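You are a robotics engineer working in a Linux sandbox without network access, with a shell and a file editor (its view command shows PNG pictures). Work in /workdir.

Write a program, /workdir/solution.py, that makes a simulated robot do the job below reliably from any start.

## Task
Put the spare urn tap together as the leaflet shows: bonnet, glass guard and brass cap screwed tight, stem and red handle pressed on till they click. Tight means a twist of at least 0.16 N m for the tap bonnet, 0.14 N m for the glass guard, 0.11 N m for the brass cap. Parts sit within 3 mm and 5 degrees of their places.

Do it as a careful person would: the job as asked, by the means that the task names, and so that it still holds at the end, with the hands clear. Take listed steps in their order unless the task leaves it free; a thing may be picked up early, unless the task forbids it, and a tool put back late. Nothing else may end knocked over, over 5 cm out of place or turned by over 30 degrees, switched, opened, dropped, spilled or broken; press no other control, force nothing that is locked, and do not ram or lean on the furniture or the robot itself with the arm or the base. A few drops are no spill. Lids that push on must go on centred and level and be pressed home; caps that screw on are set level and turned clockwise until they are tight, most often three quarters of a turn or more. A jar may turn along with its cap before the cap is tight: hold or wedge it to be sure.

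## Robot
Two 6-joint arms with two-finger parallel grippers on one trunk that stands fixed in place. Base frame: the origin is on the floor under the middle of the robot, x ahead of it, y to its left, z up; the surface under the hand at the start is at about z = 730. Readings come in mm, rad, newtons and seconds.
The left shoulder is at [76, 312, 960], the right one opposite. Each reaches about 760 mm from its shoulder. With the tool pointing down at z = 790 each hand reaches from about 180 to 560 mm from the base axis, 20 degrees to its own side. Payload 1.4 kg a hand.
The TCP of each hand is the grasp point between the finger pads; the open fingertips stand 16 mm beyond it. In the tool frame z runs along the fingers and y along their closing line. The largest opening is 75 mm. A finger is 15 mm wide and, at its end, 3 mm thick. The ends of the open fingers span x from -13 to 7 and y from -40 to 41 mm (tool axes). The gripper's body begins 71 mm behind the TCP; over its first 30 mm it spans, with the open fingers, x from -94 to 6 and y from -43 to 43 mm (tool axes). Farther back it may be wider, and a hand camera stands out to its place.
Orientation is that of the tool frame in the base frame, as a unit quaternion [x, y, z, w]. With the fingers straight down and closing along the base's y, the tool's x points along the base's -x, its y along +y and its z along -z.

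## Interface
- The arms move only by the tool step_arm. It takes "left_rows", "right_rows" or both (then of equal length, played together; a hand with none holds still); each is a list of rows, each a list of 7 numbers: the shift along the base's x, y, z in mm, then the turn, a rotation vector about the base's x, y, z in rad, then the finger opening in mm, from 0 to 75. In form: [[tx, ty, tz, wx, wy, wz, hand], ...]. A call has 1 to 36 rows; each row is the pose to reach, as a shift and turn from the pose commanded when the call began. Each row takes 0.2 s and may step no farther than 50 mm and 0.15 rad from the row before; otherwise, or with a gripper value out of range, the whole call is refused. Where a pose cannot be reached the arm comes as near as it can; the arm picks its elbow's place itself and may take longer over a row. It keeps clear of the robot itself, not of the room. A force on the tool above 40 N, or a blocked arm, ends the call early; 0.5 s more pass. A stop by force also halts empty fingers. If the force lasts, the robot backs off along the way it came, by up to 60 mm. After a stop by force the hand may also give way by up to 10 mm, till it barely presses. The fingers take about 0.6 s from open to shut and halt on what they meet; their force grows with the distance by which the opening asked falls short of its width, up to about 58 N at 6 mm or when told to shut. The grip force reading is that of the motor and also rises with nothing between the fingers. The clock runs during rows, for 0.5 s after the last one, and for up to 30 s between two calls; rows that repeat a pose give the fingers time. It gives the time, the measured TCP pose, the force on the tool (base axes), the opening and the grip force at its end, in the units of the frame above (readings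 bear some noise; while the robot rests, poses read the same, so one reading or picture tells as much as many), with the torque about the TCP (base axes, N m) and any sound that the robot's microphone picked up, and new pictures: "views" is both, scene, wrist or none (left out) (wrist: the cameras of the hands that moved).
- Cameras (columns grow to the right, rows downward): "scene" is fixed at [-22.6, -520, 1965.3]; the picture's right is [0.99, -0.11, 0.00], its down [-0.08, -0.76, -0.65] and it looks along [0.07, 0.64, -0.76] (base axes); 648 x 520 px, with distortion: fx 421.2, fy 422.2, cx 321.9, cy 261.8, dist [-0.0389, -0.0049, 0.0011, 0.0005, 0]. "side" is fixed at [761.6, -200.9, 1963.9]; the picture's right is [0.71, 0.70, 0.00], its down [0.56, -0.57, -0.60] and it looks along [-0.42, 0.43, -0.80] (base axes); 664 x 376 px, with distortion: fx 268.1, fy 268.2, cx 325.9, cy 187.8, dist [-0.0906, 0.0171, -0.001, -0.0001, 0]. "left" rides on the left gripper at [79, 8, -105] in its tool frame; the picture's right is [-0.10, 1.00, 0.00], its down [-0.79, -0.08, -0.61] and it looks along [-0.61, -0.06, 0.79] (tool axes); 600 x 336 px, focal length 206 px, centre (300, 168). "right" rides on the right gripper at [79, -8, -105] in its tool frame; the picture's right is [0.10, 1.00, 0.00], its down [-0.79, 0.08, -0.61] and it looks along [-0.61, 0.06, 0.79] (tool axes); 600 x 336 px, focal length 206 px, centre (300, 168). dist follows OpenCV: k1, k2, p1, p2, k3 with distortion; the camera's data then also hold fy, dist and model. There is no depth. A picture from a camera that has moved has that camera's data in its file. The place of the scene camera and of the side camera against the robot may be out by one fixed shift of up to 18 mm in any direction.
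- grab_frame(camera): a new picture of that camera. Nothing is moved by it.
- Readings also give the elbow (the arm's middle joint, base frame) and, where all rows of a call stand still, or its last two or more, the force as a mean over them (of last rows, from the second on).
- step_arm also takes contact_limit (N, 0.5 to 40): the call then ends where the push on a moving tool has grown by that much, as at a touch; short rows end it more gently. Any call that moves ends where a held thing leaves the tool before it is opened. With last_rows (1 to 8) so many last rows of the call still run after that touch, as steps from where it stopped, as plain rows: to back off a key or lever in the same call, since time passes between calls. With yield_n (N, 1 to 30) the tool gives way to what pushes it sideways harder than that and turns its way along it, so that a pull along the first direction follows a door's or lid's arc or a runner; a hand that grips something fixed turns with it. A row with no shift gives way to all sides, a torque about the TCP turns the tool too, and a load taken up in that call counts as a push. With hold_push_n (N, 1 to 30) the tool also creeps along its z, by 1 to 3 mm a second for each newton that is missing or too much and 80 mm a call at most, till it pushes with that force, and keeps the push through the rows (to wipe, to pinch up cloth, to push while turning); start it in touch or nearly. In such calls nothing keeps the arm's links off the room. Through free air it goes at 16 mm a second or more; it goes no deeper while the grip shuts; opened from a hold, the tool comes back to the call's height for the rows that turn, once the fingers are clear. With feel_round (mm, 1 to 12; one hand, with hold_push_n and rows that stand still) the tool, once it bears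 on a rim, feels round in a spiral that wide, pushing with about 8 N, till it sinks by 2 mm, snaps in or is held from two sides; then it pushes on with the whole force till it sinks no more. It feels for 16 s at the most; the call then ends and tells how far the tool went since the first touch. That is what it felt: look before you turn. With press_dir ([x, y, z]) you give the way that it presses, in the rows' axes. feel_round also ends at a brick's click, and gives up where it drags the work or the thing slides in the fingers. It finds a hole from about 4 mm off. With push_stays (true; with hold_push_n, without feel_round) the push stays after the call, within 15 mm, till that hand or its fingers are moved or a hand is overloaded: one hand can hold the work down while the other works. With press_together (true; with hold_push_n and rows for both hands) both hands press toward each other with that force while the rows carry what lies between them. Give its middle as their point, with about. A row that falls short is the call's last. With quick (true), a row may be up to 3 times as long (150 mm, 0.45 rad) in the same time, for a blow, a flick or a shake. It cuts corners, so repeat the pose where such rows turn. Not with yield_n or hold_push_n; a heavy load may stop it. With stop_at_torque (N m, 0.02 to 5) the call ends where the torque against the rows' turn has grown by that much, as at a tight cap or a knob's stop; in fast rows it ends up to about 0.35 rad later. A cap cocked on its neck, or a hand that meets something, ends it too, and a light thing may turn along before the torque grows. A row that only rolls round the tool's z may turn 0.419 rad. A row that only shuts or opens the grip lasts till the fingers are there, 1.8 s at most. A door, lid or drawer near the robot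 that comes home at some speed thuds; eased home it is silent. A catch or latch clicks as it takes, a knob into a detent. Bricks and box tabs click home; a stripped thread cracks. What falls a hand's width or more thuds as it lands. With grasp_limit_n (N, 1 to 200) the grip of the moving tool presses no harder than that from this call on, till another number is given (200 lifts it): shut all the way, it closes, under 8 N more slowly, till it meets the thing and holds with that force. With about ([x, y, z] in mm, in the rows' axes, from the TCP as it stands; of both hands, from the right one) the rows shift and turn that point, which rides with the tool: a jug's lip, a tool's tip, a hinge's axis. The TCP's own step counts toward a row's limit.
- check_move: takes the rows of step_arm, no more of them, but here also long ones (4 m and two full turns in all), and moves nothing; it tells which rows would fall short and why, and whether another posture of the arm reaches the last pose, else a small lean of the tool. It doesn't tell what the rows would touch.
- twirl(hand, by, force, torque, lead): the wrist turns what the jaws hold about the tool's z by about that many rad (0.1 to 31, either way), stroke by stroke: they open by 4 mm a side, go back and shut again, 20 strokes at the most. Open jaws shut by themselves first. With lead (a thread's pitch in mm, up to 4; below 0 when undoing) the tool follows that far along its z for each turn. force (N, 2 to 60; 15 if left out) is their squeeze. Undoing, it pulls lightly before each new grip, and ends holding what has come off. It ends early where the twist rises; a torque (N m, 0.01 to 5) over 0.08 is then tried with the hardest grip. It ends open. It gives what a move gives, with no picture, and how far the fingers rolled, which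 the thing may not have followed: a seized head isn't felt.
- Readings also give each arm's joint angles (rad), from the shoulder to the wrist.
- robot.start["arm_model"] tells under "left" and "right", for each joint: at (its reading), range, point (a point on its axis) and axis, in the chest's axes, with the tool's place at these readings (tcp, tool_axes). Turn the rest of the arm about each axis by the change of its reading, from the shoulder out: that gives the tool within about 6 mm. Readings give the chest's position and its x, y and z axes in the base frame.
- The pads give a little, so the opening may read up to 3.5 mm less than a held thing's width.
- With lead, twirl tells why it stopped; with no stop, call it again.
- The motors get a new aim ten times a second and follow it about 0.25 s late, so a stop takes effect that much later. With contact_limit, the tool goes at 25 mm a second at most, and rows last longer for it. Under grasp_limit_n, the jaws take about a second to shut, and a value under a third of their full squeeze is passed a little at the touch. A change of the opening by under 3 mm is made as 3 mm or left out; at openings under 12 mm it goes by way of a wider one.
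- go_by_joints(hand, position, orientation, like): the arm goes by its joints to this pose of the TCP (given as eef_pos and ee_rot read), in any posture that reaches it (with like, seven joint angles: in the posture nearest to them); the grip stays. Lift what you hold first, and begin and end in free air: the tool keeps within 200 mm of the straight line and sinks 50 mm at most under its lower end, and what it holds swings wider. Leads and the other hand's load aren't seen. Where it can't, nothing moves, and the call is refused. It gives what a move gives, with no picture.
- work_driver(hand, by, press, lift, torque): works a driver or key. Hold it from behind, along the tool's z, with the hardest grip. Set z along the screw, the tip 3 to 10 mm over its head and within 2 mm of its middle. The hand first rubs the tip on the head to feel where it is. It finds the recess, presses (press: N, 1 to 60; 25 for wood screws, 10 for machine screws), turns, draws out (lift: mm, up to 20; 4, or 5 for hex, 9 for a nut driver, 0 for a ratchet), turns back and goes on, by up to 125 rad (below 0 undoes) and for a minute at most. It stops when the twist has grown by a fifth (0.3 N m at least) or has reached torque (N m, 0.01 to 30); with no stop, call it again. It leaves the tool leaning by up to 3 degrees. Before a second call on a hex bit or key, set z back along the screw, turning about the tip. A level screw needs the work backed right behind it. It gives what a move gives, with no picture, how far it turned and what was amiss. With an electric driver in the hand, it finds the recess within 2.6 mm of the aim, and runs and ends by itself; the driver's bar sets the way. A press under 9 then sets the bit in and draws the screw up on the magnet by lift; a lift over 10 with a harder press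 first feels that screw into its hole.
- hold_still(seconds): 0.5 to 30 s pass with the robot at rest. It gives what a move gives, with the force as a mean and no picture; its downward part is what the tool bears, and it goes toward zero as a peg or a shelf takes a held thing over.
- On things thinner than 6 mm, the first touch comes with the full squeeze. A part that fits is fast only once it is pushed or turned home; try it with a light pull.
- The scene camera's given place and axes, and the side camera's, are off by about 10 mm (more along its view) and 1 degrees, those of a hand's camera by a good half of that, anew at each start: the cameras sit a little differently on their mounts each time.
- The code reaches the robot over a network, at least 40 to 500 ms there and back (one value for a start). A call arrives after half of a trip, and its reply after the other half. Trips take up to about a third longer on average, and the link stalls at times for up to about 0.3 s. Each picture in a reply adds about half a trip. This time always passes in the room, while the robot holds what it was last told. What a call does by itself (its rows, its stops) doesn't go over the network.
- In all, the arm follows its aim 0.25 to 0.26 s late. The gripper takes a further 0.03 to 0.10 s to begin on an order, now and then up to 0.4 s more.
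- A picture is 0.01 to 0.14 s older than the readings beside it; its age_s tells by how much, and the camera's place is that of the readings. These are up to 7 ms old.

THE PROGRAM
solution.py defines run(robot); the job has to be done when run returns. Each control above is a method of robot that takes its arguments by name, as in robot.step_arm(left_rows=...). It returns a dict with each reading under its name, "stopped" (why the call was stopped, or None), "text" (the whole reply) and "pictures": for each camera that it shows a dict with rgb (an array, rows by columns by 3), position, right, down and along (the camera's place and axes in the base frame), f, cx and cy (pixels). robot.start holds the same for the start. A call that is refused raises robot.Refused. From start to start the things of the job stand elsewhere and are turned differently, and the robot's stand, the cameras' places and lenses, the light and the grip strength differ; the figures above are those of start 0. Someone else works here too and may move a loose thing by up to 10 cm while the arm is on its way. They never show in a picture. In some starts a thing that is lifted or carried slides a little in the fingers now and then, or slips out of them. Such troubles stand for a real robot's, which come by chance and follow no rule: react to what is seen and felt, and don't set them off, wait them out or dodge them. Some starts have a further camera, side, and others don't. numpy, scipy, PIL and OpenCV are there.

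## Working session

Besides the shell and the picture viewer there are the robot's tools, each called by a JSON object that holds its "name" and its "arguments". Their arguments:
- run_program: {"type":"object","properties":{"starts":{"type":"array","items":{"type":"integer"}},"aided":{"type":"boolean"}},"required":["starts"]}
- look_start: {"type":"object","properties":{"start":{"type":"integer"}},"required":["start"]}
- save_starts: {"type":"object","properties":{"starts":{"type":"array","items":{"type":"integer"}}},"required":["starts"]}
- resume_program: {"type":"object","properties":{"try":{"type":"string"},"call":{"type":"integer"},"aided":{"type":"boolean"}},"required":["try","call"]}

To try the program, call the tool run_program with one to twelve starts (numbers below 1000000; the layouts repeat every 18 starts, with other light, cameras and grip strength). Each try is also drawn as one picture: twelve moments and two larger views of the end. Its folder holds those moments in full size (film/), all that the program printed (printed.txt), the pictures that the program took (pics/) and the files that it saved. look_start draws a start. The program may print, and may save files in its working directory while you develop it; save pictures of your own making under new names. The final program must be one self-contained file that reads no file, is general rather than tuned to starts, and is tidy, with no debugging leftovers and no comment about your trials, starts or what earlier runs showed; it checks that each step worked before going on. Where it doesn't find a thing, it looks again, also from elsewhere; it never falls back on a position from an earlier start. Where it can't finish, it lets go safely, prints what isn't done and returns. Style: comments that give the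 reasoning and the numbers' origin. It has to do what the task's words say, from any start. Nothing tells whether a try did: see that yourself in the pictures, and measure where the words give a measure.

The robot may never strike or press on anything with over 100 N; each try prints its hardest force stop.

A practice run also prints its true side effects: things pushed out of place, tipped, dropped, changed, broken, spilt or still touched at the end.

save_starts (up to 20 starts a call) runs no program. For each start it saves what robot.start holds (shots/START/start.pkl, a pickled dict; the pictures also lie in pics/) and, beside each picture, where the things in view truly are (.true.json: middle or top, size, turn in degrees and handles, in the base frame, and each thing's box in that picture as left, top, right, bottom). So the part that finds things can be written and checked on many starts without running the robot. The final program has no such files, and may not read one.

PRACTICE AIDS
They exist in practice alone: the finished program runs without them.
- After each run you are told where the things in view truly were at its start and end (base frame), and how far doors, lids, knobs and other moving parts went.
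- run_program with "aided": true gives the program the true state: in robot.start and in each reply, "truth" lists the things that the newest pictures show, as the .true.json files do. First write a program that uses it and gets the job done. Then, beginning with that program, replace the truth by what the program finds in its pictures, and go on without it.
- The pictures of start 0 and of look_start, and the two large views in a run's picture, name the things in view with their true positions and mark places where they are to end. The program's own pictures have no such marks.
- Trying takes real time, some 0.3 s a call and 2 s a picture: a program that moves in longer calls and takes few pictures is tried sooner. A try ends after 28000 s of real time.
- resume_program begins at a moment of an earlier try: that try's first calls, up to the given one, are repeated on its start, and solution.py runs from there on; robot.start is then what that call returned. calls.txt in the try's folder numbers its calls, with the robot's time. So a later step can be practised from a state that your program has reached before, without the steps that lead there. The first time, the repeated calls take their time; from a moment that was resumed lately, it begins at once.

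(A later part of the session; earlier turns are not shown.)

```bash
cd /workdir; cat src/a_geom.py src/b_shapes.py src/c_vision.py
```

```text
import os

os.environ.setdefault("OMP_NUM_THREADS", "1")  # the arrays are small; threads only slow them

from contextlib import suppress
from copy import copy
from functools import cached_property, lru_cache
from itertools import islice, product, takewhile

import cv2
import numpy as np
from scipy.linalg import block_diag
from scipy.spatial import ConvexHull
from scipy.spatial.transform import Rotation

# ----------------------------------------------------------------------------------------------
# Geometry. Lengths are in mm. A pose is a 4x4 matrix; a twist is a shift and a rotation vector
# in base axes, about the origin of the pose that it moves.
# ----------------------------------------------------------------------------------------------
DEG = np.pi / 180
X, Y, Z = np.eye(3)
norm = np.linalg.norm


def unit(v):
    return v / max(norm(v), 1e-12)


def turn(vector):
    return cv2.Rodrigues(np.asarray(vector, float))[0]


def turn_of(matrix):
    return Rotation.from_matrix(matrix[:3, :3]).as_rotvec()


def angle(a, b):
    return np.arctan2(norm(np.cross(a, b)), np.dot(a, b))


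def wrap(a, period=2 * np.pi):
    return (a + period / 2) % period - period / 2


def heading(v):
    return np.arctan2(v[1], v[0])


def swing(a, b):
    """The shortest rotation that takes direction a to direction b."""
    axis = np.cross(a, b)
    if norm(axis) < 1e-9:
        axis = np.cross(a, X if abs(a[0]) < 0.9 else Y)
    return turn(unit(axis) * angle(a, b))


def pose(place=(0, 0, 0), axes=np.eye(3)):
    T = np.eye(4)
    T[:3, :3], T[:3, 3] = axes, place
    return T


FLIP = pose(axes=turn(np.pi * X))


def inv(T):
    return pose(-T[:3, :3].T @ T[:3, 3], T[:3, :3].T)


def carry(T, points):
    return np.asarray(points, float) @ T[:3, :3].T + T[:3, 3]


def moved(T, twist):
    return pose(T[:3, 3] + twist[:3], turn(twist[3:]) @ T[:3, :3])


def shifted(T, shift):
    return pose(T[:3, 3] + shift, T[:3, :3])


def turned_about(T, point, rotation):
    return pose(point + rotation @ (T[:3, 3] - point), rotation @ T[:3, :3])


def twist_to(A, B):
    """The twist that takes pose A to pose B."""
    return np.r_[B[:3, 3] - A[:3, 3], turn_of(B[:3, :3] @ A[:3, :3].T)]


def lever(offset):
    """Restates a twist about a point that lies at offset from its present one."""
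    M = np.eye(6)
    M[:3, 3:] = np.cross(np.eye(3), offset).T
    return M


def spread(shift, rotation, axes=np.eye(3)):
    """Six twists, as columns: one standard deviation (mm, degrees) along and about the axes."""
    return np.kron(np.eye(2), axes) * np.r_[np.ones(3) * shift, np.ones(3) * rotation * DEG]


def box(xs, ys, zs):
    return np.array([(x, y, z) for x in xs for y in ys for z in zs], float)


def lathe(profile, at=(0, 0), sides=28):
    """Corners of a convex turned solid, from (height, radius) pairs."""
    a = np.arange(sides) * 2 * np.pi / sides
    grow = 2 / (1 + np.cos(np.pi / sides))  # the polygon straddles the circle
    return np.vstack([np.c_[at[0] + r * grow * np.cos(a), at[1] + r * grow * np.sin(a), 0 * a + z]
                      for z, r in profile])


class Shape:
    """A thing's form as a union of convex solids, each given as (material, corners).

    mouths are the rims of holes in its ends, as (z, radius)."""

    def __init__(self, solids, mouths=()):
        self.solids, self.mouths = solids, mouths
        self.materials = sorted({material for material, _ in solids})
        self.corners = np.vstack([corners for _, corners in solids])
        self.radius = norm(self.corners, axis=1).max()
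        planes, ends, faces, kinds, owners = [], [], [], [], []
        for number, (material, corners) in enumerate(solids):
            hull = ConvexHull(corners)
            planes.append(np.unique(hull.equations.round(5), axis=0))
            for k in range(3):
                first, second = hull.equations[:, :3], hull.equations[hull.neighbors[:, k], :3]
                real = (hull.neighbors[:, k] > np.arange(len(first))) & (
                    (first * second).sum(1) < 1 - 1e-7)
                ends.append(corners[np.delete(hull.simplices, k, axis=1)[real]])
                faces.append(np.stack([first[real], second[real]], 1))
                kinds += [self.materials.index(material)] * real.sum()
                owners += [number] * real.sum()
        self.planes = np.vstack(planes).astype(np.float32)
        self.first_plane = np.cumsum([0] + [len(p) for p in planes[:-1]])
        faces = np.vstack(faces)
        sharp = (faces[:, 0] * faces[:, 1]).sum(1) < np.cos(55 * DEG)
        for z, radius in mouths:
            ring = lathe([(z, radius)])
            ends.append(np.stack([ring, np.roll(ring, 1, 0)], 1))
            faces = np.vstack([faces, np.tile(np.sign(z) * Z, (len(ring), 2, 1))])
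            sharp = np.r_[sharp, np.ones(len(ring), bool)]
            kinds += kinds[-1:] * len(ring)
            owners += [owners[-1] + 1] * len(ring)
        self.ends, self.faces, self.sharp = np.vstack(ends), faces, sharp
        self.kinds, self.owners = np.array(kinds), np.array(owners)

    def first_hit(self, eye, points):
        """How far along the way from the eye to each point the shape is met (1: at the point)."""
        gap = -(self.planes[:, :3] @ eye.astype(np.float32) + self.planes[:, 3])
        rate = self.planes[:, :3] @ (points - eye).astype(np.float32).T
        reach = gap[:, None] / np.where(rate == 0, np.float32(1e-9), rate)
        enter = np.maximum.reduceat(np.where(rate < 0, reach, 0), self.first_plane)
        leave = np.minimum.reduceat(np.where(rate < 0, np.inf, reach), self.first_plane)
        return np.where(enter < leave, enter, np.inf).min(0)

    def distance(self, points):
        """A lower bound of each point's distance from the shape; negative inside it."""
        height = self.planes[:, :3] @ points.astype(np.float32).T + self.planes[:, 3:]
        return np.maximum.reduceat(height, self.first_plane).min(0)

    @cached_property
    def hull(self):
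        return self.corners[ConvexHull(self.corners).vertices]

    @cached_property
    def skin(self):
        """Points on the shape's surface, about 4 mm apart."""
        points = []
        for _, corners in self.solids:
            for a, b, c in corners[ConvexHull(corners).simplices]:
                steps = int(max(norm(b - a), norm(c - a), norm(c - b)) / 3) + 2
                u, v = np.mgrid[0:1:steps * 1j, 0:1:steps * 1j].reshape(2, -1, 1)
                points.append((a + u * (b - a) + v * (c - a))[(u + v)[:, 0] < 1.001])
        points = np.vstack(points)
        return points[np.unique((points / 4).round(), axis=0, return_index=True)[1]]
# ----------------------------------------------------------------------------------------------
# The shapes of the gripper and of the things of the job, measured in hand camera pictures
# ----------------------------------------------------------------------------------------------
TABLE = 730.0

# Sections of a finger, tip first: z, front x, back x, and the y beyond half the opening of its
# front inner, front outer and back edge.
FINGER = [(16, 4.4, -5.9, 0.1, 2.7, 0.1), (11, 4.6, -11.4, 0.3, 3.6, 0.0),
          (-11.2, 5.3, -30.6, 0.9, 7.0, 0.8), (-22, 5.6, -40.2, 2.0, 11.1, 1.5),
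          (-40, 6.2, -55.6, 4.0, 18.0, 2.4), (-53.6, 6.7, -78, 5.5, 23.0, 3.8),
          (-62.3, 6.9, -92, 6.0, 23.1, 6.0)]


def finger_solids(opening):
    solids = []
    for side in (1, -1):
        sections = [np.array([(x, side * (opening / 2 + y), z) for x, y in
                              ((front, inner), (front, outer), (back, rear), (back, rear + 1.2))])
                    for z, front, back, inner, outer, rear in FINGER]
        solids += [("finger", np.vstack(pair)) for pair in zip(sections, sections[1:])]
    carriage = box((-10, 6.5), (opening / 2 - 34.5, opening / 2 + 22), (-69.3, -63.6))
    return solids + [("finger", carriage)]


PALM = ("finger", box((-94, 10), (-62, 62), (-101, -69)))


@lru_cache(maxsize=32)
def gripper(opening):
    """What a hand's own camera sees of it."""
    return Shape(finger_solids(opening) + [PALM])


@lru_cache(maxsize=32)
def bulk(opening):
    """All of a hand that could touch something: fingers, body, wrist motors and camera. What is
    far from the fingertips is some 8 mm oversize, as its place is less sure."""
    return Shape(finger_solids(opening) + [
        ("finger", box((-102, 14), (-52, 52), (-108, -58))),
        ("finger", box((-12, 12), (-opening / 2 - 28, opening / 2 + 28), (-100, -58))),
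        ("finger", lathe([(-215, 44), (-101, 44)], (-44, 0), sides=8)),
        ("finger", box((0, 79), (-14, 14), (-125, -95))),
        ("finger", box((57, 101), (-30, 30), (-130, -92)))])


def along_y(corners, height):
    return corners[:, [0, 2, 1]] + height * Z


# The stand's origin is on the table under the middle of its plate; its wall is toward +y.
TAP_NECK = np.array([0, -34.9, 87.3])
GLASS_NECK = np.array([0, 19.2, 91.4])
STAND = Shape([
    ("green", box((-69.8, 69.8), (-60.7, 60.7), (0.8, 14.2))),
    ("green", box((-29.4, 29.4), (45.6, 52.6), (13, 78.6))),
    ("brass", along_y(lathe([(38.2, 13.5), (60, 13.5)], sides=16), 57.3)),
    ("chrome", along_y(lathe([(-35, 8.7), (67.1, 8.7)], sides=16), 57.3)),
    ("chrome", lathe([(49.3, 13.6), (76, 13.6)], TAP_NECK)),
    ("chrome", lathe([(75, 12.7), (87.2, 12.7)], TAP_NECK)),
    ("chrome", lathe([(71, 15.2), (81, 15.2)], GLASS_NECK)),
    ("chrome", lathe([(80, 11.4), (91.3, 11.4)], GLASS_NECK))])
BOARD_TOP = 8.0
BOARD = ("blue", box((-99.8, 99.8), (-79.8, 79.8), (0.2, BOARD_TOP - 0.2)))
TUBE_CUP = np.array([-45, -40, BOARD_TOP])


def peg(x, y, radius, top):
    return "blue", lathe([(BOARD_TOP - 1, radius), (top, radius)], (x, y), sides=12)


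BOARDS = [Shape([BOARD, peg(-55, 40, 9, 20), peg(0, -5, 3.7, 14), peg(55, 40, 3.7, 14)]),
          Shape([BOARD, peg(*TUBE_CUP[:2], 10.5, 28)])]


def rounded(x, y, low, high, r):
    ball = [r * unit(np.array(way)) for way in product((-1, 0, 1), repeat=3) if any(way)]
    return (box((r - x, x - r), (r - y, y - r), (low + r, high - r))[:, None] + ball).reshape(-1, 3)


# Each part's origin is at its middle, and its z points up once it is fitted.
PARTS = {
    "seat": Shape([("white", lathe([(-14.1, 6.2), (-9.7, 10.5), (14.1, 10.5)]))], [(14.1, 4.3)]),
    "stem": Shape([("black", lathe([(-28.1, 3.8), (28.1, 3.8)], sides=16)),
                   ("black", lathe([(-10.9, 7.65), (-7.6, 7.65)]))]),
    "spring": Shape([("chrome", lathe([(-7.9, 6.5), (7.9, 6.5)]))]),
    "bonnet": Shape([("black", lathe([(-19.9, 17.6), (-0.5, 17.6), (4.8, 12.8)])),
                     ("black", lathe([(4, 12.55), (17.7, 11.8), (19.9, 10)]))],
                    [(19.9, 4.5), (-19.9, 13.5)]),
    "handle": Shape([("red", lathe([(-27.9, 7.75), (-11, 7.75)])),
                     ("red", rounded(8.7, 4.8, -11.3, 27.9, 3.5))], [(-27.9, 4.2)]),
    "bush": Shape([("orange", lathe([(-6.8, 9.6), (6.8, 9.8)]))], [(6.8, 7), (-6.8, 3.7)]),
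    "tube": Shape([("glass", lathe([(-45, 6.5), (45, 6.5)]))]),
    "guard": Shape([("chrome", lathe([(-48.3, 15.5), (-34.5, 15.5), (-31, 12.5)])),
                    ("chrome", lathe([(-32, 12.5), (38, 12.5), (48.3, 12)]))]),
    "cap": Shape([("brass", lathe([(-8, 15.7), (5.8, 15.7), (8, 14.7)]))], [(-8, 12.5)])}
# ----------------------------------------------------------------------------------------------
# Pictures, and the fitting of known shapes to the edges in them
# ----------------------------------------------------------------------------------------------
def ramp(value, low, high):
    return np.clip((value - low) / (high - low), 0, 1)


def sample(image, uv):
    uv = uv.astype(np.float32)
    return cv2.remap(image, uv[..., 0], uv[..., 1], cv2.INTER_LINEAR,
                     borderMode=cv2.BORDER_REPLICATE)


class View:
    """One picture of a hand's camera, with the pose that it was taken from."""

    def __init__(self, picture, T):
        self.T, self.f = T, picture["f"]
        self.centre = np.array([picture["cx"], picture["cy"]]) - 0.5
        rgb = np.asarray(picture["rgb"], np.float32)
        self.size = np.array(rgb.shape[1::-1])
        self.image = cv2.GaussianBlur(rgb, (0, 0), 0.6) / self.grey_of(rgb)
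        self.screens = []  # (shape, pose) of what may hide things in this picture
        self.maps = {}

    @staticmethod
    def grey_of(rgb):
        """The colour of the grey table, which shows this camera's cast and brightness."""
        pixels = cv2.blur(rgb, (5, 5))[2::4, 2::4].reshape(-1, 3) + 1
        pixels = pixels[pixels.max(1) < 1.45 * pixels.min(1)]
        light = pixels.sum(1)
        bright = pixels[light >= np.percentile(light, 60)]
        return np.median(bright, 0).astype(np.float32)

    def project(self, points):
        local = (points - self.T[:3, 3]) @ self.T[:3, :3]
        return self.centre + self.f * local[..., :2] / np.maximum(local[..., 2:], 1)

    def ray(self, uv):
        flat = (np.asarray(uv, float) - self.centre) / self.f
        return np.concatenate([flat, np.ones_like(flat[..., :1])], -1) @ self.T[:3, :3].T

    def on_level(self, uv, z):
        ray = self.ray(uv)
        return self.T[:3, 3] + ray * (z - self.T[2, 3]) / np.minimum(ray[..., 2:], -1e-3)

    def within(self, uv, margin):
        return ((uv >= margin) & (uv <= self.size - 1 - margin)).all(-1)

    def overlap(self, shape, T, other, place):
        """Whether two shapes' bounding balls meet as seen from here."""
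        a, b = T[:3, 3] - self.T[:3, 3], place[:3, 3] - self.T[:3, 3]
        sines = np.array([shape.radius / norm(a), other.radius / norm(b)])
        return sines.max() > 0.95 or angle(a, b) < np.arcsin(sines).sum()

    def open_to(self, points, but=None):
        """Whether each point is in the picture and behind none of the screens."""
        eye = self.T[:3, 3]
        clear = self.within(self.project(points), 2) & ((points - eye) @ self.T[:3, 2] > 20)
        for screen, place in self.screens:
            if clear.any() and screen is not but:
                back = inv(place)
                clear[clear] = screen.first_hit(carry(back, eye), carry(back, points[clear])) > 1
        return clear

    @cached_property
    def tones(self):
        """Per pixel: brightness (the lit table is 1), warmth log(r/b) and greenness."""
        r, g, b = cv2.split(cv2.GaussianBlur(self.image, (0, 0), 0.5) + 0.06)
        return (r + g + b) / 3 - 0.06, np.log(r / b), np.log(g * g / (r * b)) / 2

    @cached_property
    def on_board(self):
        """1 where a board lies behind the pixel."""
        mask = np.zeros(self.image.shape[:2], np.uint8)
        for shape, T in self.screens:
            if shape in BOARDS:
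                corners = carry(T, shape.solids[0][1])
                if ((corners - self.T[:3, 3]) @ self.T[:3, 2]).min() > 10:
                    outline = cv2.convexHull((16 * self.project(corners)).astype(np.int32))
                    cv2.fillConvexPoly(mask, outline, 1, shift=4)
        return cv2.erode(mask, None, iterations=2).astype(np.float32)

    @cached_property
    def against_table(self):
        """Per pixel: how much brighter (as a share) and warmer it is than the table around."""
        light, warm, green = self.tones
        table = (light > 0.4) & (abs(warm) < 0.15) & (abs(green) < 0.04) & (self.on_board == 0)
        table = cv2.erode(table.astype(np.float32), None, iterations=2)
        share = cv2.blur(table, (71, 71)) + 0.01
        level = (cv2.blur(table * light, (71, 71)) + 0.01) / share
        return light / level - 1, cv2.GaussianBlur(warm, (0, 0), 1) - cv2.blur(
            table * warm, (71, 71)) / share

    def likeness(self, material):
        """For each pixel, from 0 to 1, how well its colour suits the material."""
        if material not in self.maps:
            self.maps = dict(list(self.maps.items())[-3:])  # each takes a megabyte
            self.maps[material] = self.rate(material, *self.tones).astype(np.float32)
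        return self.maps[material]

    def rate(self, material, light, warm, green):
        """The limits lie between the tones of each material and those of table and boards."""
        neutral = ramp(-abs(warm), -0.6, -0.3)
        if material == "blue":
            return ramp(-warm, 0.3, 0.6)
        if material == "green":
            return (ramp(-light, -1.0, -0.8) * ramp(-abs(warm), -0.4, -0.25)
                    * ramp(green, 0.018, 0.06))
        if material == "finger":
            return ramp(-light, -0.7, -0.25) * neutral
        if material == "black":
            return ramp(-light, -0.6, -0.2) * neutral * ramp(-green, -0.07, -0.02)
        if material == "white":  # a little brighter and creamier than the table
            lift, tint = self.against_table
            return ramp(light, 0.3, 0.5) * ramp(-abs(warm), -0.4, -0.15) * np.maximum(
                self.on_board, ramp(tint + lift / 5, 0.015, 0.06))
        if material == "brass":
            return ramp(warm, 0.15, 0.7) * ramp(green, 0.0, 0.1)
        if material == "red":
            return ramp(warm, 0.1, 0.6) * ramp(-green, 0.02, 0.12)
        if material == "orange":
            return ramp(warm, 0.1, 0.7) * ramp(-green, -0.02, 0.04)
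        if material == "glass":
            return (ramp(light, 0.45, 0.7) * ramp(green, 0.025, 0.07) * ramp(warm, -0.7, -0.4)
                    * ramp(-warm, -0.15, 0))
        # Chrome is less blue than a board, and bluer or more streaky than the table.
        steep = norm(np.dstack([cv2.Sobel(self.image, cv2.CV_32F, 1 - k, k, scale=1 / 8)
                                for k in (0, 1)]), axis=2)
        streaks = cv2.morphologyEx(steep, cv2.MORPH_CLOSE, np.ones((5, 5)))
        streaks = ramp(cv2.erode(streaks, None, iterations=2), 0.015, 0.05)
        return ramp(warm, -0.7, -0.4) * ramp(-warm, -0.4, -0.2) * ramp(-abs(green), -0.1, -0.05) * (
            np.maximum.reduce([self.on_board, streaks, ramp(-self.against_table[1], 0.04, 0.11)]))


class Edges:
    """Points along those edges of a shape at pose T that a view can see."""

    def __init__(self, shape, T, view, most=260, creases=True):
        eye = carry(inv(T), view.T[:3, 3])
        front = np.einsum("ejk,ek->ej", shape.faces, eye - shape.ends[:, 0]) > 0
        rim = front[:, 0] != front[:, 1]
        ahead = (carry(inv(view.T) @ T, shape.ends)[..., 2] > 15).all(1)
        chosen = np.flatnonzero(ahead & (rim | (front[:, 0] & shape.sharp & creases)))
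        ends = view.project(carry(T, shape.ends[chosen]))
        run = ends[:, 1] - ends[:, 0]
        length = norm(run, axis=1) + 1e-9
        total = np.cumsum(length)
        self.step = max(1.5, length.sum() / most)
        marks = np.arange(self.step / 2, length.sum() - 1e-6, self.step)
        k = np.searchsorted(total, marks)
        edge = chosen[k]
        back = ((total[k] - marks) / length[k])[:, None]
        points = shape.ends[edge, 1] * (1 - back) + shape.ends[edge, 0] * back
        out = np.cross(shape.ends[edge, 1] - shape.ends[edge, 0], points - eye)
        out *= (np.sign((out * shape.faces[edge].sum(1)).sum(1) + 1e-9)
                / (norm(out, axis=1) + 1e-9))[:, None]
        hit = shape.first_hit(eye, points + 0.3 * out)
        depth = norm(points - eye, axis=1)
        outer = np.isinf(hit)
        # Where two solids merely abut, their end faces give no edge in the picture.
        buried = shape.distance(points + 0.2 * shape.faces[edge, 0] - 0.1 * shape.faces[edge, 1]
                                ) < 0
        buried |= shape.distance(points + 0.2 * shape.faces[edge, 1] - 0.1 * shape.faces[edge, 0]
                                 ) < 0
        keep = ((1 - hit) * depth < 1.5) & ~buried & (outer | creases)
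        self.outline = (keep & outer).sum() * self.step
        world, out = carry(T, points), out @ T[:3, :3].T
        uv = view.project(world)
        keep &= view.within(uv, 3)
        for screen, place in view.screens:
            if screen is not shape and keep.any() and view.overlap(shape, T, screen, place):
                back = inv(place)
                for side in (-2.5, 2.5):  # pixels: an edge needs a little room on both sides
                    beside = world[keep] + out[keep] * (side * depth[keep, None] / view.f)
                    keep[keep] = screen.first_hit(carry(back, view.T[:3, 3]),
                                                  carry(back, beside)) > 1
        self.points, self.uv, self.outer = world[keep], uv[keep], outer[keep]
        self.kinds, self.owners = shape.kinds[edge[keep]], shape.owners[edge[keep]]
        normal = out[keep] @ view.T[:3, :2]
        self.normals = normal / (norm(normal, axis=1, keepdims=True) + 1e-9)
        self.shape, self.view = shape, view

    def measure(self, reach):
        """Offset (px, outward) and strength (0 to 1) of the best picture edge near each point."""
        view, half = self.view, int(2 * reach) + 5
        offsets = np.arange(-half, half + 1) / 2
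        line = self.uv[:, None] + offsets[:, None] * self.normals[:, None]
        along = self.normals[:, None, ::-1] * [1, -1]
        colour = sum(sample(view.image, line + s * along) for s in (-1, 0, 1)) / 3
        steep = norm(colour[:, 2:] - colour[:, :-2], axis=2)
        like = np.zeros(line.shape[:2])
        least = np.zeros((len(line), 1))
        for kind in np.unique(self.kinds):
            material, these = self.shape.materials[kind], self.kinds == kind
            like[these] = sample(view.likeness(material), line[these])
            least[these] = 0.5 if material in ("chrome", "white", "glass") else 0.04
        inside, outside = like[:, :-8], like[:, 8:]
        before, mid, after = steep[:, 2:-4], steep[:, 3:-3], steep[:, 4:-2]
        suits = np.where(self.outer[:, None], least + (1 - least) * ramp(inside - outside, 0, 0.35),
                         0.6 * np.maximum(inside, outside))
        strength = suits * mid ** 2 / (mid ** 2 + 0.07 ** 2) * ((mid >= before) & (mid > after))
        merit = strength * mid ** 0.3 * np.exp(-0.5 * (offsets[4:-4] / (0.7 * reach)) ** 2)
        at = np.arange(len(line)), merit.argmax(1)
        bend = np.minimum(before[at] - 2 * mid[at] + after[at], -1e-9)
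        return (offsets[4:-4][at[1]] + np.clip((before[at] - after[at]) / bend / 4, -0.3, 0.3),
                strength[at])

    def slopes(self, origin):
        """How each point's offset changes with a twist of the shape about origin."""
        view = self.view
        local = (self.points - view.T[:3, 3]) @ view.T[:3, :3]
        rate = np.c_[self.normals, -(self.normals * local[:, :2]).sum(1) / local[:, 2]]
        rate = (rate * view.f / local[:, 2:]) @ view.T[:3, :3].T
        return np.c_[rate, np.cross(self.points - origin, rate)]


def all_round(normals, shares):
    """The mean of shares along an outline, made low if some direction has none: a stripe on
    something else suits two sides of a part, but not its ends."""
    if not len(normals):
        return 0.0
    slack = 0.04 * len(normals) * np.eye(2)
    return np.sqrt(np.linalg.det(normals.T @ (normals * shares[:, None]) + shares.mean() * slack)
                   / np.linalg.det(normals.T @ normals + slack))


class Fit:
    """The pose of a shape that best explains the edges in some views.

    prior and doubt (columns of twists) say where it is expected. reaches are the distances in
    pixels over which edges are sought, round by round. The results are T; support, the share
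    of the visible outline that lies on picture edges; seen, the visible share of the outline;
    and information, the inverse covariance that the pictures alone give."""

    def __init__(self, shape, views, prior, doubt, start=None, reaches=(5, 3, 2, 1.5, 1.5),
                 most=260):
        self.T = prior if start is None else start
        self.support, self.seen, self.good = 0.0, 0.0, False
        stiffness = np.linalg.inv(doubt @ doubt.T + np.diag([1e-4] * 3 + [1e-8] * 3))
        for reach in reaches:
            H, g, found, visible, whole = np.zeros((6, 6)), np.zeros(6), 0.0, 1e-9, 1e-9
            for view in views:
                edges = Edges(shape, self.T, view, most, creases=reach <= 3)
                whole += edges.outline
                if len(edges.uv) < 6:
                    continue
                offset, strength = edges.measure(reach)
                J = edges.slopes(self.T[:3, 3])
                # Edge errors are about 0.4 px and hang together over some 6 px of outline.
                weight = strength * min(1, edges.step / 6) / 0.4 ** 2
                weight /= (1 + (offset / (0.6 * reach)) ** 2) ** 2
                H += J.T @ (J * weight[:, None])
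                g += J.T @ (weight * offset)
                found += edges.outer.sum() * edges.step * all_round(
                    edges.normals[edges.outer], (strength * np.exp(-0.5 * offset ** 2))[edges.outer])
                visible += edges.outer.sum() * edges.step
            trust = min(1, (2 / reach) ** 2)
            step = np.linalg.solve(trust * H + stiffness,
                                   trust * g + stiffness @ twist_to(self.T, prior))
            self.T = moved(self.T, step)
            self.support, self.seen = found / visible, visible / whole
            self.information, self.pull = H, g - H @ step


def misfits(shape, poses, view):
    """How badly a shaded drawing of the shape at each pose matches the picture (a logarithm).

    Outlines alone hardly tell a part's two ends apart; holes, steps and chamfers do. The colour
    is taken to depend smoothly on the surface's direction, and is fitted for each pose."""
    outlines = [view.project(carry(T, shape.hull)) for T in poses]
    low = np.maximum(np.vstack(outlines).min(0) - 6, 0).astype(int)
    high = np.minimum(np.vstack(outlines).max(0) + 7, view.size).astype(int)
    if (high - low).min() < 16:
        return np.zeros(len(poses))
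    width, height = high - low
    uv = np.mgrid[0:height:0.5, 0:width:0.5][::-1].reshape(2, -1).T + low - 0.25
    eye, rays = view.T[:3, 3], view.ray(uv)
    drawings = []
    for T in poses:
        origin, ways = carry(inv(T), eye), rays @ T[:3, :3]
        depth = shape.first_hit(origin, origin + ways)
        hit = np.isfinite(depth)
        points = origin + depth[hit, None] * ways[hit]
        normal = np.stack([shape.distance(points + 0.3 * way) - shape.distance(points - 0.3 * way)
                           for way in np.eye(3)], 1) / 0.6
        hole = sum((abs(points[:, 2:] - z) < 0.05) * (norm(points[:, :2], axis=1)[:, None] < radius)
                   for z, radius in shape.mouths) + 0 * points[:, :1]
        terms = np.zeros((len(uv), 13), np.float32)
        terms[hit] = np.c_[0 * hole + 1, (1 - hole) * np.c_[
            normal, normal * normal[:, [1, 2, 0]], normal ** 2], hole, hole * points[:, :2] / 5]
        drawings.append(np.dstack([cv2.GaussianBlur(term.reshape(height, 2, width, 2).mean((1, 3)),
                                                    (0, 0), 0.9) for term in terms.T]))
    picture = view.image[low[1]:high[1], low[0]:high[0]]
    zone = np.max([drawing[..., 0] for drawing in drawings], axis=0) > 0.03
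    behind = cv2.inpaint(np.clip(picture * 150, 0, 255).astype(np.uint8), zone.astype(np.uint8), 3,
                         cv2.INPAINT_NS) / 150
    rows, columns = np.nonzero(zone)
    near = norm(poses[0][:3, 3] - eye) - shape.radius / 2
    rays = view.ray(np.c_[columns, rows] + low)
    zone[zone] = view.open_to(eye + rays * near / norm(rays, axis=1)[:, None], shape)
    errors = []
    for T, drawing in zip(poses, drawings):
        terms, weight = drawing[zone], np.ones((zone.sum(), 1))
        colours = picture[zone] - (1 - terms[:, :1]) * behind[zone]
        for _ in range(3):  # highlights count for less
            shades = np.linalg.solve(terms.T @ (weight * terms) + 1e-3 * np.eye(13),
                                     terms.T @ (weight * colours))
            error = np.hypot(norm(terms @ shades - colours, axis=1), 0.03)
            weight = 0.03 / error[:, None]
        errors.append(np.log(error.sum() + 1))
        # A true hole that faces the camera shows a quarter of its rim or more as an edge.
        edges = Edges(shape, T, view)
        rim = edges.owners >= len(shape.solids)
        if rim.sum() > 5:
            offset, strength = edges.measure(1.5)
            shown = (strength * np.exp(-0.5 * (offset / 0.8) ** 2))[rim].mean()
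            errors[-1] += 6 * (T[:3, 2] @ unit(T[:3, 3] - eye)) ** 2 * (0.25 - shown)
    return np.array(errors)


def hole_misfit(shape, T, view):
    """Evidence against a pose of the white seat from the end that faces the camera. Its hole is
    darker than the rim by a quarter or more; its closed end is no darker in the middle."""
    (z, radius), toward = shape.mouths[0], T[:3, 2] @ unit(view.T[:3, 3] - T[:3, 3])
    centres = box(range(-2, 3), range(-2, 3), np.sign(toward) * z + np.array([-1.5, 0, 1.5]))
    middle, rim = (sample(view.tones[0], view.project(carry(T, centres[:, None] + lathe(
        [(0, r)], sides=8)))) + 0.01 for r in (0.4 * radius, radius + 2.3))
    darker = np.log(np.sort(rim)[:, 1] / middle.mean(1)).max()
    shown = view.open_to(carry(T, centres[::6]), shape).all()
    return 5 * np.clip(0.12 - darker, -0.2, 0.2) * np.sign(toward) * shown * ramp(abs(toward), 0.2, 0.5)
```

```bash
cd /workdir; cat src/d_kinematics.py src/e_world.py src/f_arm.py
```

```text
# ----------------------------------------------------------------------------------------------
# Kinematics. The numbers are those of robot.start["arm_model"], with the joints counted about
# +z, +y, +y, +y, +z and +x of the arm stretched out ahead.
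# ----------------------------------------------------------------------------------------------
UPPER_ARM, FOREARM = np.array([0, 0, 264.0]), np.array([245.0, 0, 60])
SHOULDER_OUT, WRIST_LINK, WRIST_TO_TCP = 20.0, 74.0, np.array([44, 0, 166.25])
TOOL_AT_REST = np.array([[0, 0, 1.0], [0, 1, 0], [-1, 0, 0]])
JOINT_LOW = np.array([-2.5, -1.53, 0.03, -1.535, -1.535, -2.059])
JOINT_HIGH = np.array([2.5, 2.059, 3.05, 1.535, 1.535, 2.059])
JOINT_STIFFNESS = 1e3 * np.array([330, 330, 330, 13.5, 13.5, 11])  # N mm per rad, from pushing
ECCENTRIC = np.array([0.45, 0.45, 0.45, 0.15, 0.15, 0.15])  # degrees, once per turn of a joint


def facing(azimuth, tilt=0.0, roll=0.0):
    """Tool axes: fingers down, raised by tilt toward azimuth, with the camera under them."""
    return turn(azimuth * Z) @ turn(-tilt * Y) @ np.diag([-1.0, 1, -1]) @ turn(roll * Z)


class Chain:
    def __init__(self, base):
        self.base = base
        # The readings are truest with the tool pointing down ahead of the shoulder.
        self.usual = self.joint_twists(self.solve(pose(base + [400, 0, -130], facing(0))))[0]
        self.usual[3:] = 0

    def forward(self, q):
        """The tool's pose, and a point on and the direction of each joint's axis."""
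        links = (SHOULDER_OUT * X, UPPER_ARM, FOREARM, WRIST_LINK * X, 0 * X, 0 * X)
        R, p, points, axes = np.eye(3), self.base, [], []
        for value, axis, link in zip(q - [0, 0, np.pi / 2, 0, 0, 0], (Z, Y, Y, Y, Z, X), links):
            points.append(p)
            axes.append(R @ axis)
            R = R @ turn(value * axis)
            p = p + R @ link
        R = R @ TOOL_AT_REST
        return pose(p + R @ WRIST_TO_TCP, R), np.array(points), np.array(axes)

    def solve(self, T, strict=True):
        """Joint angles for one tool pose or a stack of them; NaN where it is out of reach."""
        wrist = T[..., :3, 3] - T[..., :3, :3] @ WRIST_TO_TCP - self.base
        swivel = np.arctan2(wrist[..., 1], wrist[..., 0])
        c, s = np.cos(swivel)[..., None], np.sin(swivel)[..., None]
        R = T[..., :3, :3] @ TOOL_AT_REST.T
        out, side, up = c * R[..., 0, :] + s * R[..., 1, :], c * R[..., 1, :] - s * R[..., 0, :], \
            R[..., 2, :]
        pitch = np.arctan2(-up[..., 0], out[..., 0])
        yaw, roll = np.arcsin(np.clip(side[..., 0], -1, 1)), np.arctan2(-side[..., 2], side[..., 1])
        r = np.hypot(wrist[..., 0], wrist[..., 1]) - SHOULDER_OUT - WRIST_LINK * np.cos(pitch)
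        z = wrist[..., 2] + WRIST_LINK * np.sin(pitch)
        a, b = norm(UPPER_ARM), norm(FOREARM)
        cosine = (r * r + z * z - a * a - b * b) / (2 * a * b)
        bend = np.arccos(np.where(abs(cosine) < 1, cosine, np.nan if strict else np.sign(cosine)))
        shoulder = np.arctan2(r, z) - np.arctan2(b * np.sin(bend), a + b * np.cos(bend))
        elbow = bend + np.arctan2(FOREARM[2], FOREARM[0])
        return np.stack([swivel, shoulder, elbow, pitch - shoulder - elbow + np.pi / 2, yaw, roll],
                        -1)

    @staticmethod
    def room(q):
        """The least angle left to a joint's end, or to an elbow too straight to steer by."""
        low = np.maximum(JOINT_LOW, [-9, -9, 0.55, -9, -1.3, -9])
        high = np.minimum(JOINT_HIGH, [9, 9, 2.8, 9, 1.3, 9])
        return np.nan_to_num(np.minimum(q - low, high - q).min(-1), nan=-1.0)

    def joint_twists(self, q):
        """The tool's twist for one degree at each joint, and the hand's weight on each joint."""
        T, points, axes = self.forward(q)
        weight_at = points[4] + 50 * T[:3, 2]
        load = (np.cross(weight_at - points, -Z) * axes).sum(1) / [1, 400, 400, 100, 100, 100]
        return np.c_[np.cross(axes, T[:3, 3] - points), axes].T * DEG, load

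    def pressing(self, T, point, force):
        """The order that makes the tool, at rest at T, press down on a point with this force."""
        q = self.solve(T, strict=False)
        _, points, axes = self.forward(q)
        torques = (np.cross(point - points, -force * Z) * axes).sum(1)
        return self.forward(q + torques / JOINT_STIFFNESS)[0]

    def leverage(self, T, point):
        """The lever (mm) that a vertical push on a point has on the wrist's joints."""
        _, points, axes = self.forward(self.solve(T, strict=False))
        return norm((np.cross(point - points, Z) * axes).sum(1)[3:])

    def error_twists(self, T):
        """The ways in which the true tool may be off its reading T, as columns of twists.

        Each column is one standard deviation (mm, degrees) of what the cameras measure on arms
        of this kind."""
        q = self.solve(T, strict=False)
        joints, load = self.joint_twists(q)
        return np.c_[
            joints * [0.1, 0.1, 0.1, 1, 1, 1],  # a joint's zero is off
            (joints - self.usual) * [0.05, 0.3, 0.3, 2.4, 0.7, 0.8],  # ditto, but the TCP is true
            (joints * load)[:, 1:5] * [0.8, 0.4, 0.3, 0.9],  # sag under the hand's weight
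            (joints * np.tanh(10 * load))[:, 3:5] * [1.1, 0.3],  # play, taken up by that weight
            joints * np.sin(q) * ECCENTRIC, joints * np.cos(q) * ECCENTRIC,
            spread(1.2, 0.3, T[:3, :3]),  # the gripper's seat on the wrist
            lever(T[:3, 3] - self.base) @ spread([0.5, 0.5, 3], 0.7)]  # the arm's, at the table
# ----------------------------------------------------------------------------------------------
# What is known about the bench. The readings of the arms are off by up to 20 mm and 6 degrees,
# so one Kalman filter estimates those errors together with the poses of all things.
# ----------------------------------------------------------------------------------------------
class World:
    def __init__(self):
        self.mean, self.cov = np.zeros(0), np.zeros((0, 0))
        self.things = []

    def claim(self, count):
        """Room in the state for more unknowns, each with a deviation of 1."""
        first = len(self.mean)
        self.mean = np.r_[self.mean, np.zeros(count)]
        self.cov = block_diag(self.cov, np.eye(count))
        return slice(first, first + count)

    def fade(self, slot, kept, doubt):
        """Keeps only a share of what is known of six unknowns, and adds new doubt to them."""
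        self.mean[slot] *= kept
        self.cov[slot] *= kept
        self.cov[:, slot] *= kept
        self.cov[slot, slot] += doubt @ doubt.T

    @staticmethod
    def between(thing, other):
        """How the twist of a thing against another depends on the state."""
        return thing.slopes - lever(thing.T[:3, 3] - other.T[:3, 3]) @ other.slopes

    def doubt(self, thing, other):
        J = self.between(thing, other)
        values, vectors = np.linalg.eigh(J @ self.cov @ J.T)
        return vectors * np.sqrt(np.maximum(values, 0))

    def fit(self, thing, view, start=None):
        """Fits a thing in a view, seeking as widely as its doubt asks for."""
        doubt = self.doubt(thing, view.camera)
        wander = np.hypot(norm(doubt[:3].T @ view.T[:3, :2], 2),
                          norm(doubt[3:], 2) * thing.shape.radius)
        pixels = 2.5 * wander * view.f / norm(thing.place - view.T[:3, 3])
        reaches = [r for r in (24, 17, 12, 9, 7, 5, 4) if r < pixels] + [3, 2, 1.5, 1.5]
        return Fit(thing.shape, [view], thing.T, doubt, start, reaches)

    def learn(self, thing, camera, fit, own=False):
        """Takes a fit into the state."""
        sight = thing.T[:3, 3] - camera.T[:3, 3]
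        far, shape = norm(sight), thing.shape
        # Edges lie some 0.2 px off with light and blur. That tells most on the distance, which
        # comes from the size in the picture (f is 206 px).
        slim = np.ptp(shape.corners[:, 0]) / 2
        across, along = far / 800, far * far / 1000 / slim
        if own:  # what a hand's own camera sees in the hand is off in the same way every time
            along *= 4
        floor = spread([across, across, along], 0.08 + np.array([along / 2, along / 2, across])
                       / shape.radius / DEG, swing(Z, sight))
        damp = np.linalg.inv(np.eye(6) + fit.information @ floor @ floor.T)
        H = damp @ fit.information
        pull = damp @ (fit.pull + fit.information @ twist_to(thing.T, fit.T))
        J = self.between(thing, camera)
        shared = self.cov @ J.T
        gain = shared @ np.linalg.inv(np.eye(6) + H @ J @ shared)
        self.mean += gain @ pull
        self.cov -= gain @ H @ shared.T
        self.cov = (self.cov + self.cov.T) / 2
        for each in self.things:
            each.local = moved(each.local, self.mean[each.slot])
            self.mean[each.slot] = 0


class Thing:
    """Something with an estimated pose T. It rides on its holder, or else stays in the room."""

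    def __init__(self, world, name, shape):
        self.world, self.name, self.shape = world, name, shape
        self.slot = world.claim(6)
        self.holder, self.local, self.known = None, np.eye(4), False
        self.leads = []  # other places where it may be
        world.things.append(self)

    @property
    def T(self):
        return self.local if self.holder is None else self.holder.T @ self.local

    @property
    def place(self):
        return self.T[:3, 3]

    @property
    def own_axes(self):
        """Turns a twist in the holder's axes into one in the base's."""
        return np.eye(6) if self.holder is None else np.kron(np.eye(2), self.holder.T[:3, :3])

    @property
    def slopes(self):
        J = np.zeros((6, len(self.world.mean)))
        if self.holder is not None:
            J = lever(self.place - self.holder.place) @ self.holder.slopes
        J[:, self.slot] += self.own_axes
        return J

    def put(self, T, doubt, holder=None):
        """Forgets where it was."""
        self.holder, self.known = holder, True
        self.local = T if holder is None else inv(holder.T) @ T
        self.world.fade(self.slot, 0, self.own_axes.T @ doubt)

    def loosen(self, doubt):
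        """It may have moved by so much."""
        self.world.fade(self.slot, 1, self.own_axes.T @ doubt)

    def mark(self, other):
        """Stays where another thing is now, and shares its doubt."""
        J, cov = other.slopes, self.world.cov
        self.local, rows = other.T, J @ cov
        cov[self.slot], cov[:, self.slot] = rows, rows.T
        cov[self.slot, self.slot] = rows @ J.T
# ----------------------------------------------------------------------------------------------
# An arm: where its tool truly is, and how to bring it somewhere
# ----------------------------------------------------------------------------------------------
TOUCH = 3.2  # N upward; the joints' friction makes up to 2.5 N of that reading


class Trouble(Exception):
    """A step did not work."""


class Blocked(Trouble):
    """An arm could not get somewhere."""


def off_beam(corners):
    """The gap to the beam that bears the shoulders; its front edge is at x = 165, z = 890."""
    return np.maximum(corners[..., 0] - 165, corners[..., 2] - 890).min(-1)


def read_pose(reply, side):
    return pose(reply[side + "_eef_pos"], Rotation.from_quat(reply[side + "_ee_rot"]).as_matrix())


def camera_pose(picture):
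    axes = np.array([picture["right"], picture["down"], picture["along"]]).T
    return pose(picture["position"], Rotation.from_matrix(axes).as_matrix())


def line(A, B, step=25, swing_step=0.1):
    """Poses along the straight way from A to B, without A."""
    twist = twist_to(A, B)
    count = int(max(norm(twist[:3]) / step, norm(twist[3:]) / swing_step) + 0.999) or 1
    return [moved(A, twist * k / count) for k in range(1, count + 1)]


class Arm:
    UNEVEN = spread(0.8, 0.15)  # what the error model leaves over, from posture to posture

    def __init__(self, bench, side):
        self.bench, self.world, self.side = bench, bench.world, side
        start = bench.robot.start
        self.sign = 1 if side == "left" else -1
        first, second = start["arm_model"][side]["point"][:2]
        self.chain = Chain(np.array(start["chest position"]) + [first[0], first[1], second[2]])
        self.aim = self.reading = read_pose(start, side)
        self.model = self.world.claim(self.chain.error_twists(self.reading).shape[1])
        self.rest = self.world.claim(6)
        self.world.fade(self.rest, 0, self.UNEVEN)
        self.ordered = 75.0
        self.note(start)
        self.camera = Thing(self.world, "camera", None)
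        mount = self.T @ inv(self.reading) @ camera_pose(start["pictures"][side])
        self.camera.put(mount, spread([3.5, 3.5, 8], 0.35, mount[:3, :3]), self)

    def note(self, reply):
        reading = read_pose(reply, self.side)
        twist = twist_to(self.reading, reading)
        kept = np.exp(-norm(twist[:3]) / 80 - norm(twist[3:]) / (25 * DEG))
        self.world.fade(self.rest, kept, np.sqrt(1 - kept ** 2) * self.UNEVEN)
        self.reading, self.errors = reading, self.chain.error_twists(reading)
        self.opening = reply[self.side + "_opening"]
        self.force = np.array(reply[self.side + "_force"])
        self.torque = np.array(reply[self.side + "_torque"])

    @property
    def T(self):
        mean = self.world.mean
        return moved(self.reading, self.errors @ mean[self.model] + mean[self.rest])

    @property
    def place(self):
        return self.T[:3, 3]

    @property
    def slopes(self):
        J = np.zeros((6, len(self.world.mean)))
        J[:, self.model], J[:, self.rest] = self.errors, np.eye(6)
        return J

    @property
    def shape(self):
        return gripper(round(2 * self.opening) / 2)

    @property
    def load(self):
        """The parts in this hand."""
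        return [part for part in self.bench.parts.values() if part.holder is self]

    def reading_at(self, T):
        """What the arm will read when its tool is truly at T."""
        mean, reading = self.world.mean, T
        for _ in range(3):
            error = self.chain.error_twists(reading) @ mean[self.model] + mean[self.rest]
            reading = moved(T, -error)
        return reading

    def room(self, T):
        return self.chain.room(self.chain.solve(self.reading_at(T)))

    def azimuth(self, point):
        return heading(point - self.chain.base)

    def play(self, aims, opening=None, **options):
        """Sends poses, in the terms of the readings, as rows. Returns the last reply."""
        self.ordered = self.ordered if opening is None else float(np.clip(opening, 0, 75))
        # 20 rows of 0.14 rad stay under half a turn, beyond which rotation vectors jump.
        while True:
            twists = [twist_to(self.aim, aim) for aim in aims[:36]]
            count = next((k for k, t in enumerate(twists) if norm(t[3:]) > 2), len(twists))
            rows = [[*map(float, twist), self.ordered] for twist in twists[:count]]
            reply = self.bench.call("step_arm", **{self.side + "_rows": rows}, **options)
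            self.aim, aims = aims[count - 1], aims[count:]
            reply["short"] = self.side + " hand out of reach" in reply["text"] and self.astray()
            if reply["stopped"] or reply["short"]:
                self.aim, aims = self.reading, []  # the robot takes back the rest of the order
            for arm in self.bench.arms:
                arm.check_load(arm is self and "left the tool" in (reply["stopped"] or ""))
            if not aims:
                return reply

    def check_load(self, felt):
        """Notices that a part has slipped out; even the stem keeps the fingers 6 mm apart."""
        for part in self.load:
            if felt or self.opening < 3:
                part.leads = [np.r_[part.place[:2], self.bench.ground(part.place) + 10]]
                part.holder, part.known = None, False
                raise Trouble(f"the {part.name} slipped out of the hand")

    def astray(self):
        """Whether the tool is farther from its order than friction leaves it in free air."""
        lag = twist_to(self.aim, self.reading)
        return norm(lag[:3]) > 6 or norm(lag[3:]) > 2 * DEG

    def grip(self, opening, force=200):
        self.play([self.aim], opening, grasp_limit_n=force)

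    def sweep(self, A, B):
        """Poses from A to B with all joints turning evenly, without A."""
        first, last = self.chain.solve(np.array([A, B]), strict=False)
        for count in range(1, 200):
            way = [self.chain.forward(q)[0] for q in np.linspace(first, last, count + 1)]
            steps = np.array([twist_to(*pair) for pair in zip(way, way[1:])])
            if norm(steps[:, :3], axis=1).max() < 40 and norm(steps[:, 3:], axis=1).max() < 0.12:
                return way[1:-1] + [B]

    def slide(self, T, step=20, opening=None, **options):
        """Goes straight to the true pose T."""
        return self.play(line(self.aim, self.reading_at(T), step), opening, **options)

    def correct(self, T, **options):
        """Adds to the order what the tool lacks to be at the true pose T."""
        return self.play(line(self.aim, moved(self.aim, twist_to(self.T, T)), 5, 0.05), **options)

    def settle(self, T):
        """The joints stick and slip, so each small move ends some 0.7 mm beside its aim. Moves
        are made till one happens to end right over or under T."""
        for _ in range(8):
            error = twist_to(self.T, T)
            if norm(error[:2]) < 0.5 and norm(error[3:]) < 0.7 * DEG:
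                return
            self.correct(shifted(T, -0.5 * error[2] * Z))

    def glide(self, T, step=3.0, touch=TOUCH):
        """Goes straight to T in short moves, each of which makes up for the one before. Returns
        whether it got there, rather than touching something below on the way."""
        for point in line(self.T, T, step) + [T] * 2:
            if norm(self.place - T[:3, 3]) < 0.6:
                break
            if self.correct(point)["stopped"]:
                raise Trouble(f"the {self.side} arm was stopped")
            if self.force[2] > touch:
                return False
        return True

    def relax(self):
        """Stops pressing on what is below."""
        for _ in range(8):
            if self.force[2] < 2:
                return
            self.play([shifted(self.aim, 1.5 * Z)])

    def body(self, T):
        """Balls (x, y, z, radius) that cover the hand and the forearm."""
        joints = self.chain.forward(self.chain.solve(T, strict=False))[1]
        hand = [(-4, 0, 0, 30), (-25, 0, -40, 52), (-44, 0, -85, 62), (-44, 0, -150, 45),
                (75, 0, -110, 34), (30, 0, -110, 25)]
        return np.vstack([np.c_[carry(T, np.array(hand)[:, :3]), np.array(hand)[:, 3]],
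                          np.c_[np.linspace(joints[2], joints[3], 5), [48] * 5]])

    def apart(self, T, bodies):
        """The least gap between this arm at T and the balls of the other."""
        mine = self.body(T)
        return (norm(mine[:, None, :3] - bodies[:, :3], axis=2) - mine[:, 3:] - bodies[:, 3]).min()

    def clearance(self, T, opening, things, load=(), floor=TABLE + 30, above=0):
        """The least gap of the hand at T, and of its load, from things and from a floor that is
        high enough to spare parts whose place isn't known."""
        gap = np.inf
        for shape, place in [(bulk(round(opening)), T)] + [(p.shape, T @ p.local) for p in load]:
            corners = carry(place, shape.corners)
            gap = min(gap, corners[:, 2].min() - floor, off_beam(corners))
            low, high = corners.min(0) - 30, corners.max(0) + 30
            for thing in things:
                points = carry(thing.T, thing.shape.skin)
                points = points[((points > low) & (points < high)).all(1) & (points[:, 2] > above)]
                if len(points):
                    gap = min(gap, shape.distance(carry(inv(place), points)).min())
                    if not above:
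                        gap = min(gap, thing.shape.distance(carry(inv(thing.T), corners)).min())
        return gap

    def route(self, T, rise):
        """Poses that lead up, across and down to T, bent where a joint would pass its end."""
        def allowed(P):
            q = self.chain.solve(P, strict=False)
            return self.chain.forward(np.clip(q, JOINT_LOW + 0.07, JOINT_HIGH - 0.07))[0]

        level = min(self.place[2], T[2, 3]) + rise
        A, B = (shifted(end, max(0, level - end[2, 3]) * Z) for end in (self.T, T))
        way = line(self.T, A, 25) + self.sweep(allowed(A), allowed(B)) + line(B, T, 25)
        return [allowed(P) for P in way[:-1]] + [T]

    def travel(self, T, opening=None):
        """Goes to the true pose T, rising as high on the way as it takes to touch nothing."""
        things, load, other = self.bench.obstacles(), self.load, self.bench.other(self)
        bodies = other.body(other.T)
        width = self.opening if opening is None else max(self.opening, opening)

        def gap(P):
            return min(self.clearance(P, width, things, load), self.apart(P, bodies))

        ends = [(end[:3, 3], gap(end)) for end in (self.T, T)]
        best, way = -10, None
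        for rise in (0, 30, 60, 100, 150, 200, 260):
            poses = self.route(T, rise)
            # 15 mm to spare are wanted, but near its ends the way can't have much more than they.
            spare = min(gap(P) - min(15, *(there - 1 + norm(P[:3, 3] - end) / 4
                                           for end, there in ends)) for P in poses)
            if spare > best:
                best, way = spare, poses
            if spare > 0:
                break
        if way is None:
            raise Blocked(f"the {self.side} arm has no free way")
        aims = [self.aim] + [self.reading_at(P) for P in way]
        reply = self.play(sum((line(*pair, 45, 0.14) for pair in zip(aims, aims[1:])), []), opening)
        if reply["stopped"] or reply["short"] and self.slide(T)["short"]:
            raise Blocked(f"the {self.side} arm was stopped on its way")
        if self.astray():  # after a stop, the order isn't known exactly
            self.aim = self.reading
```

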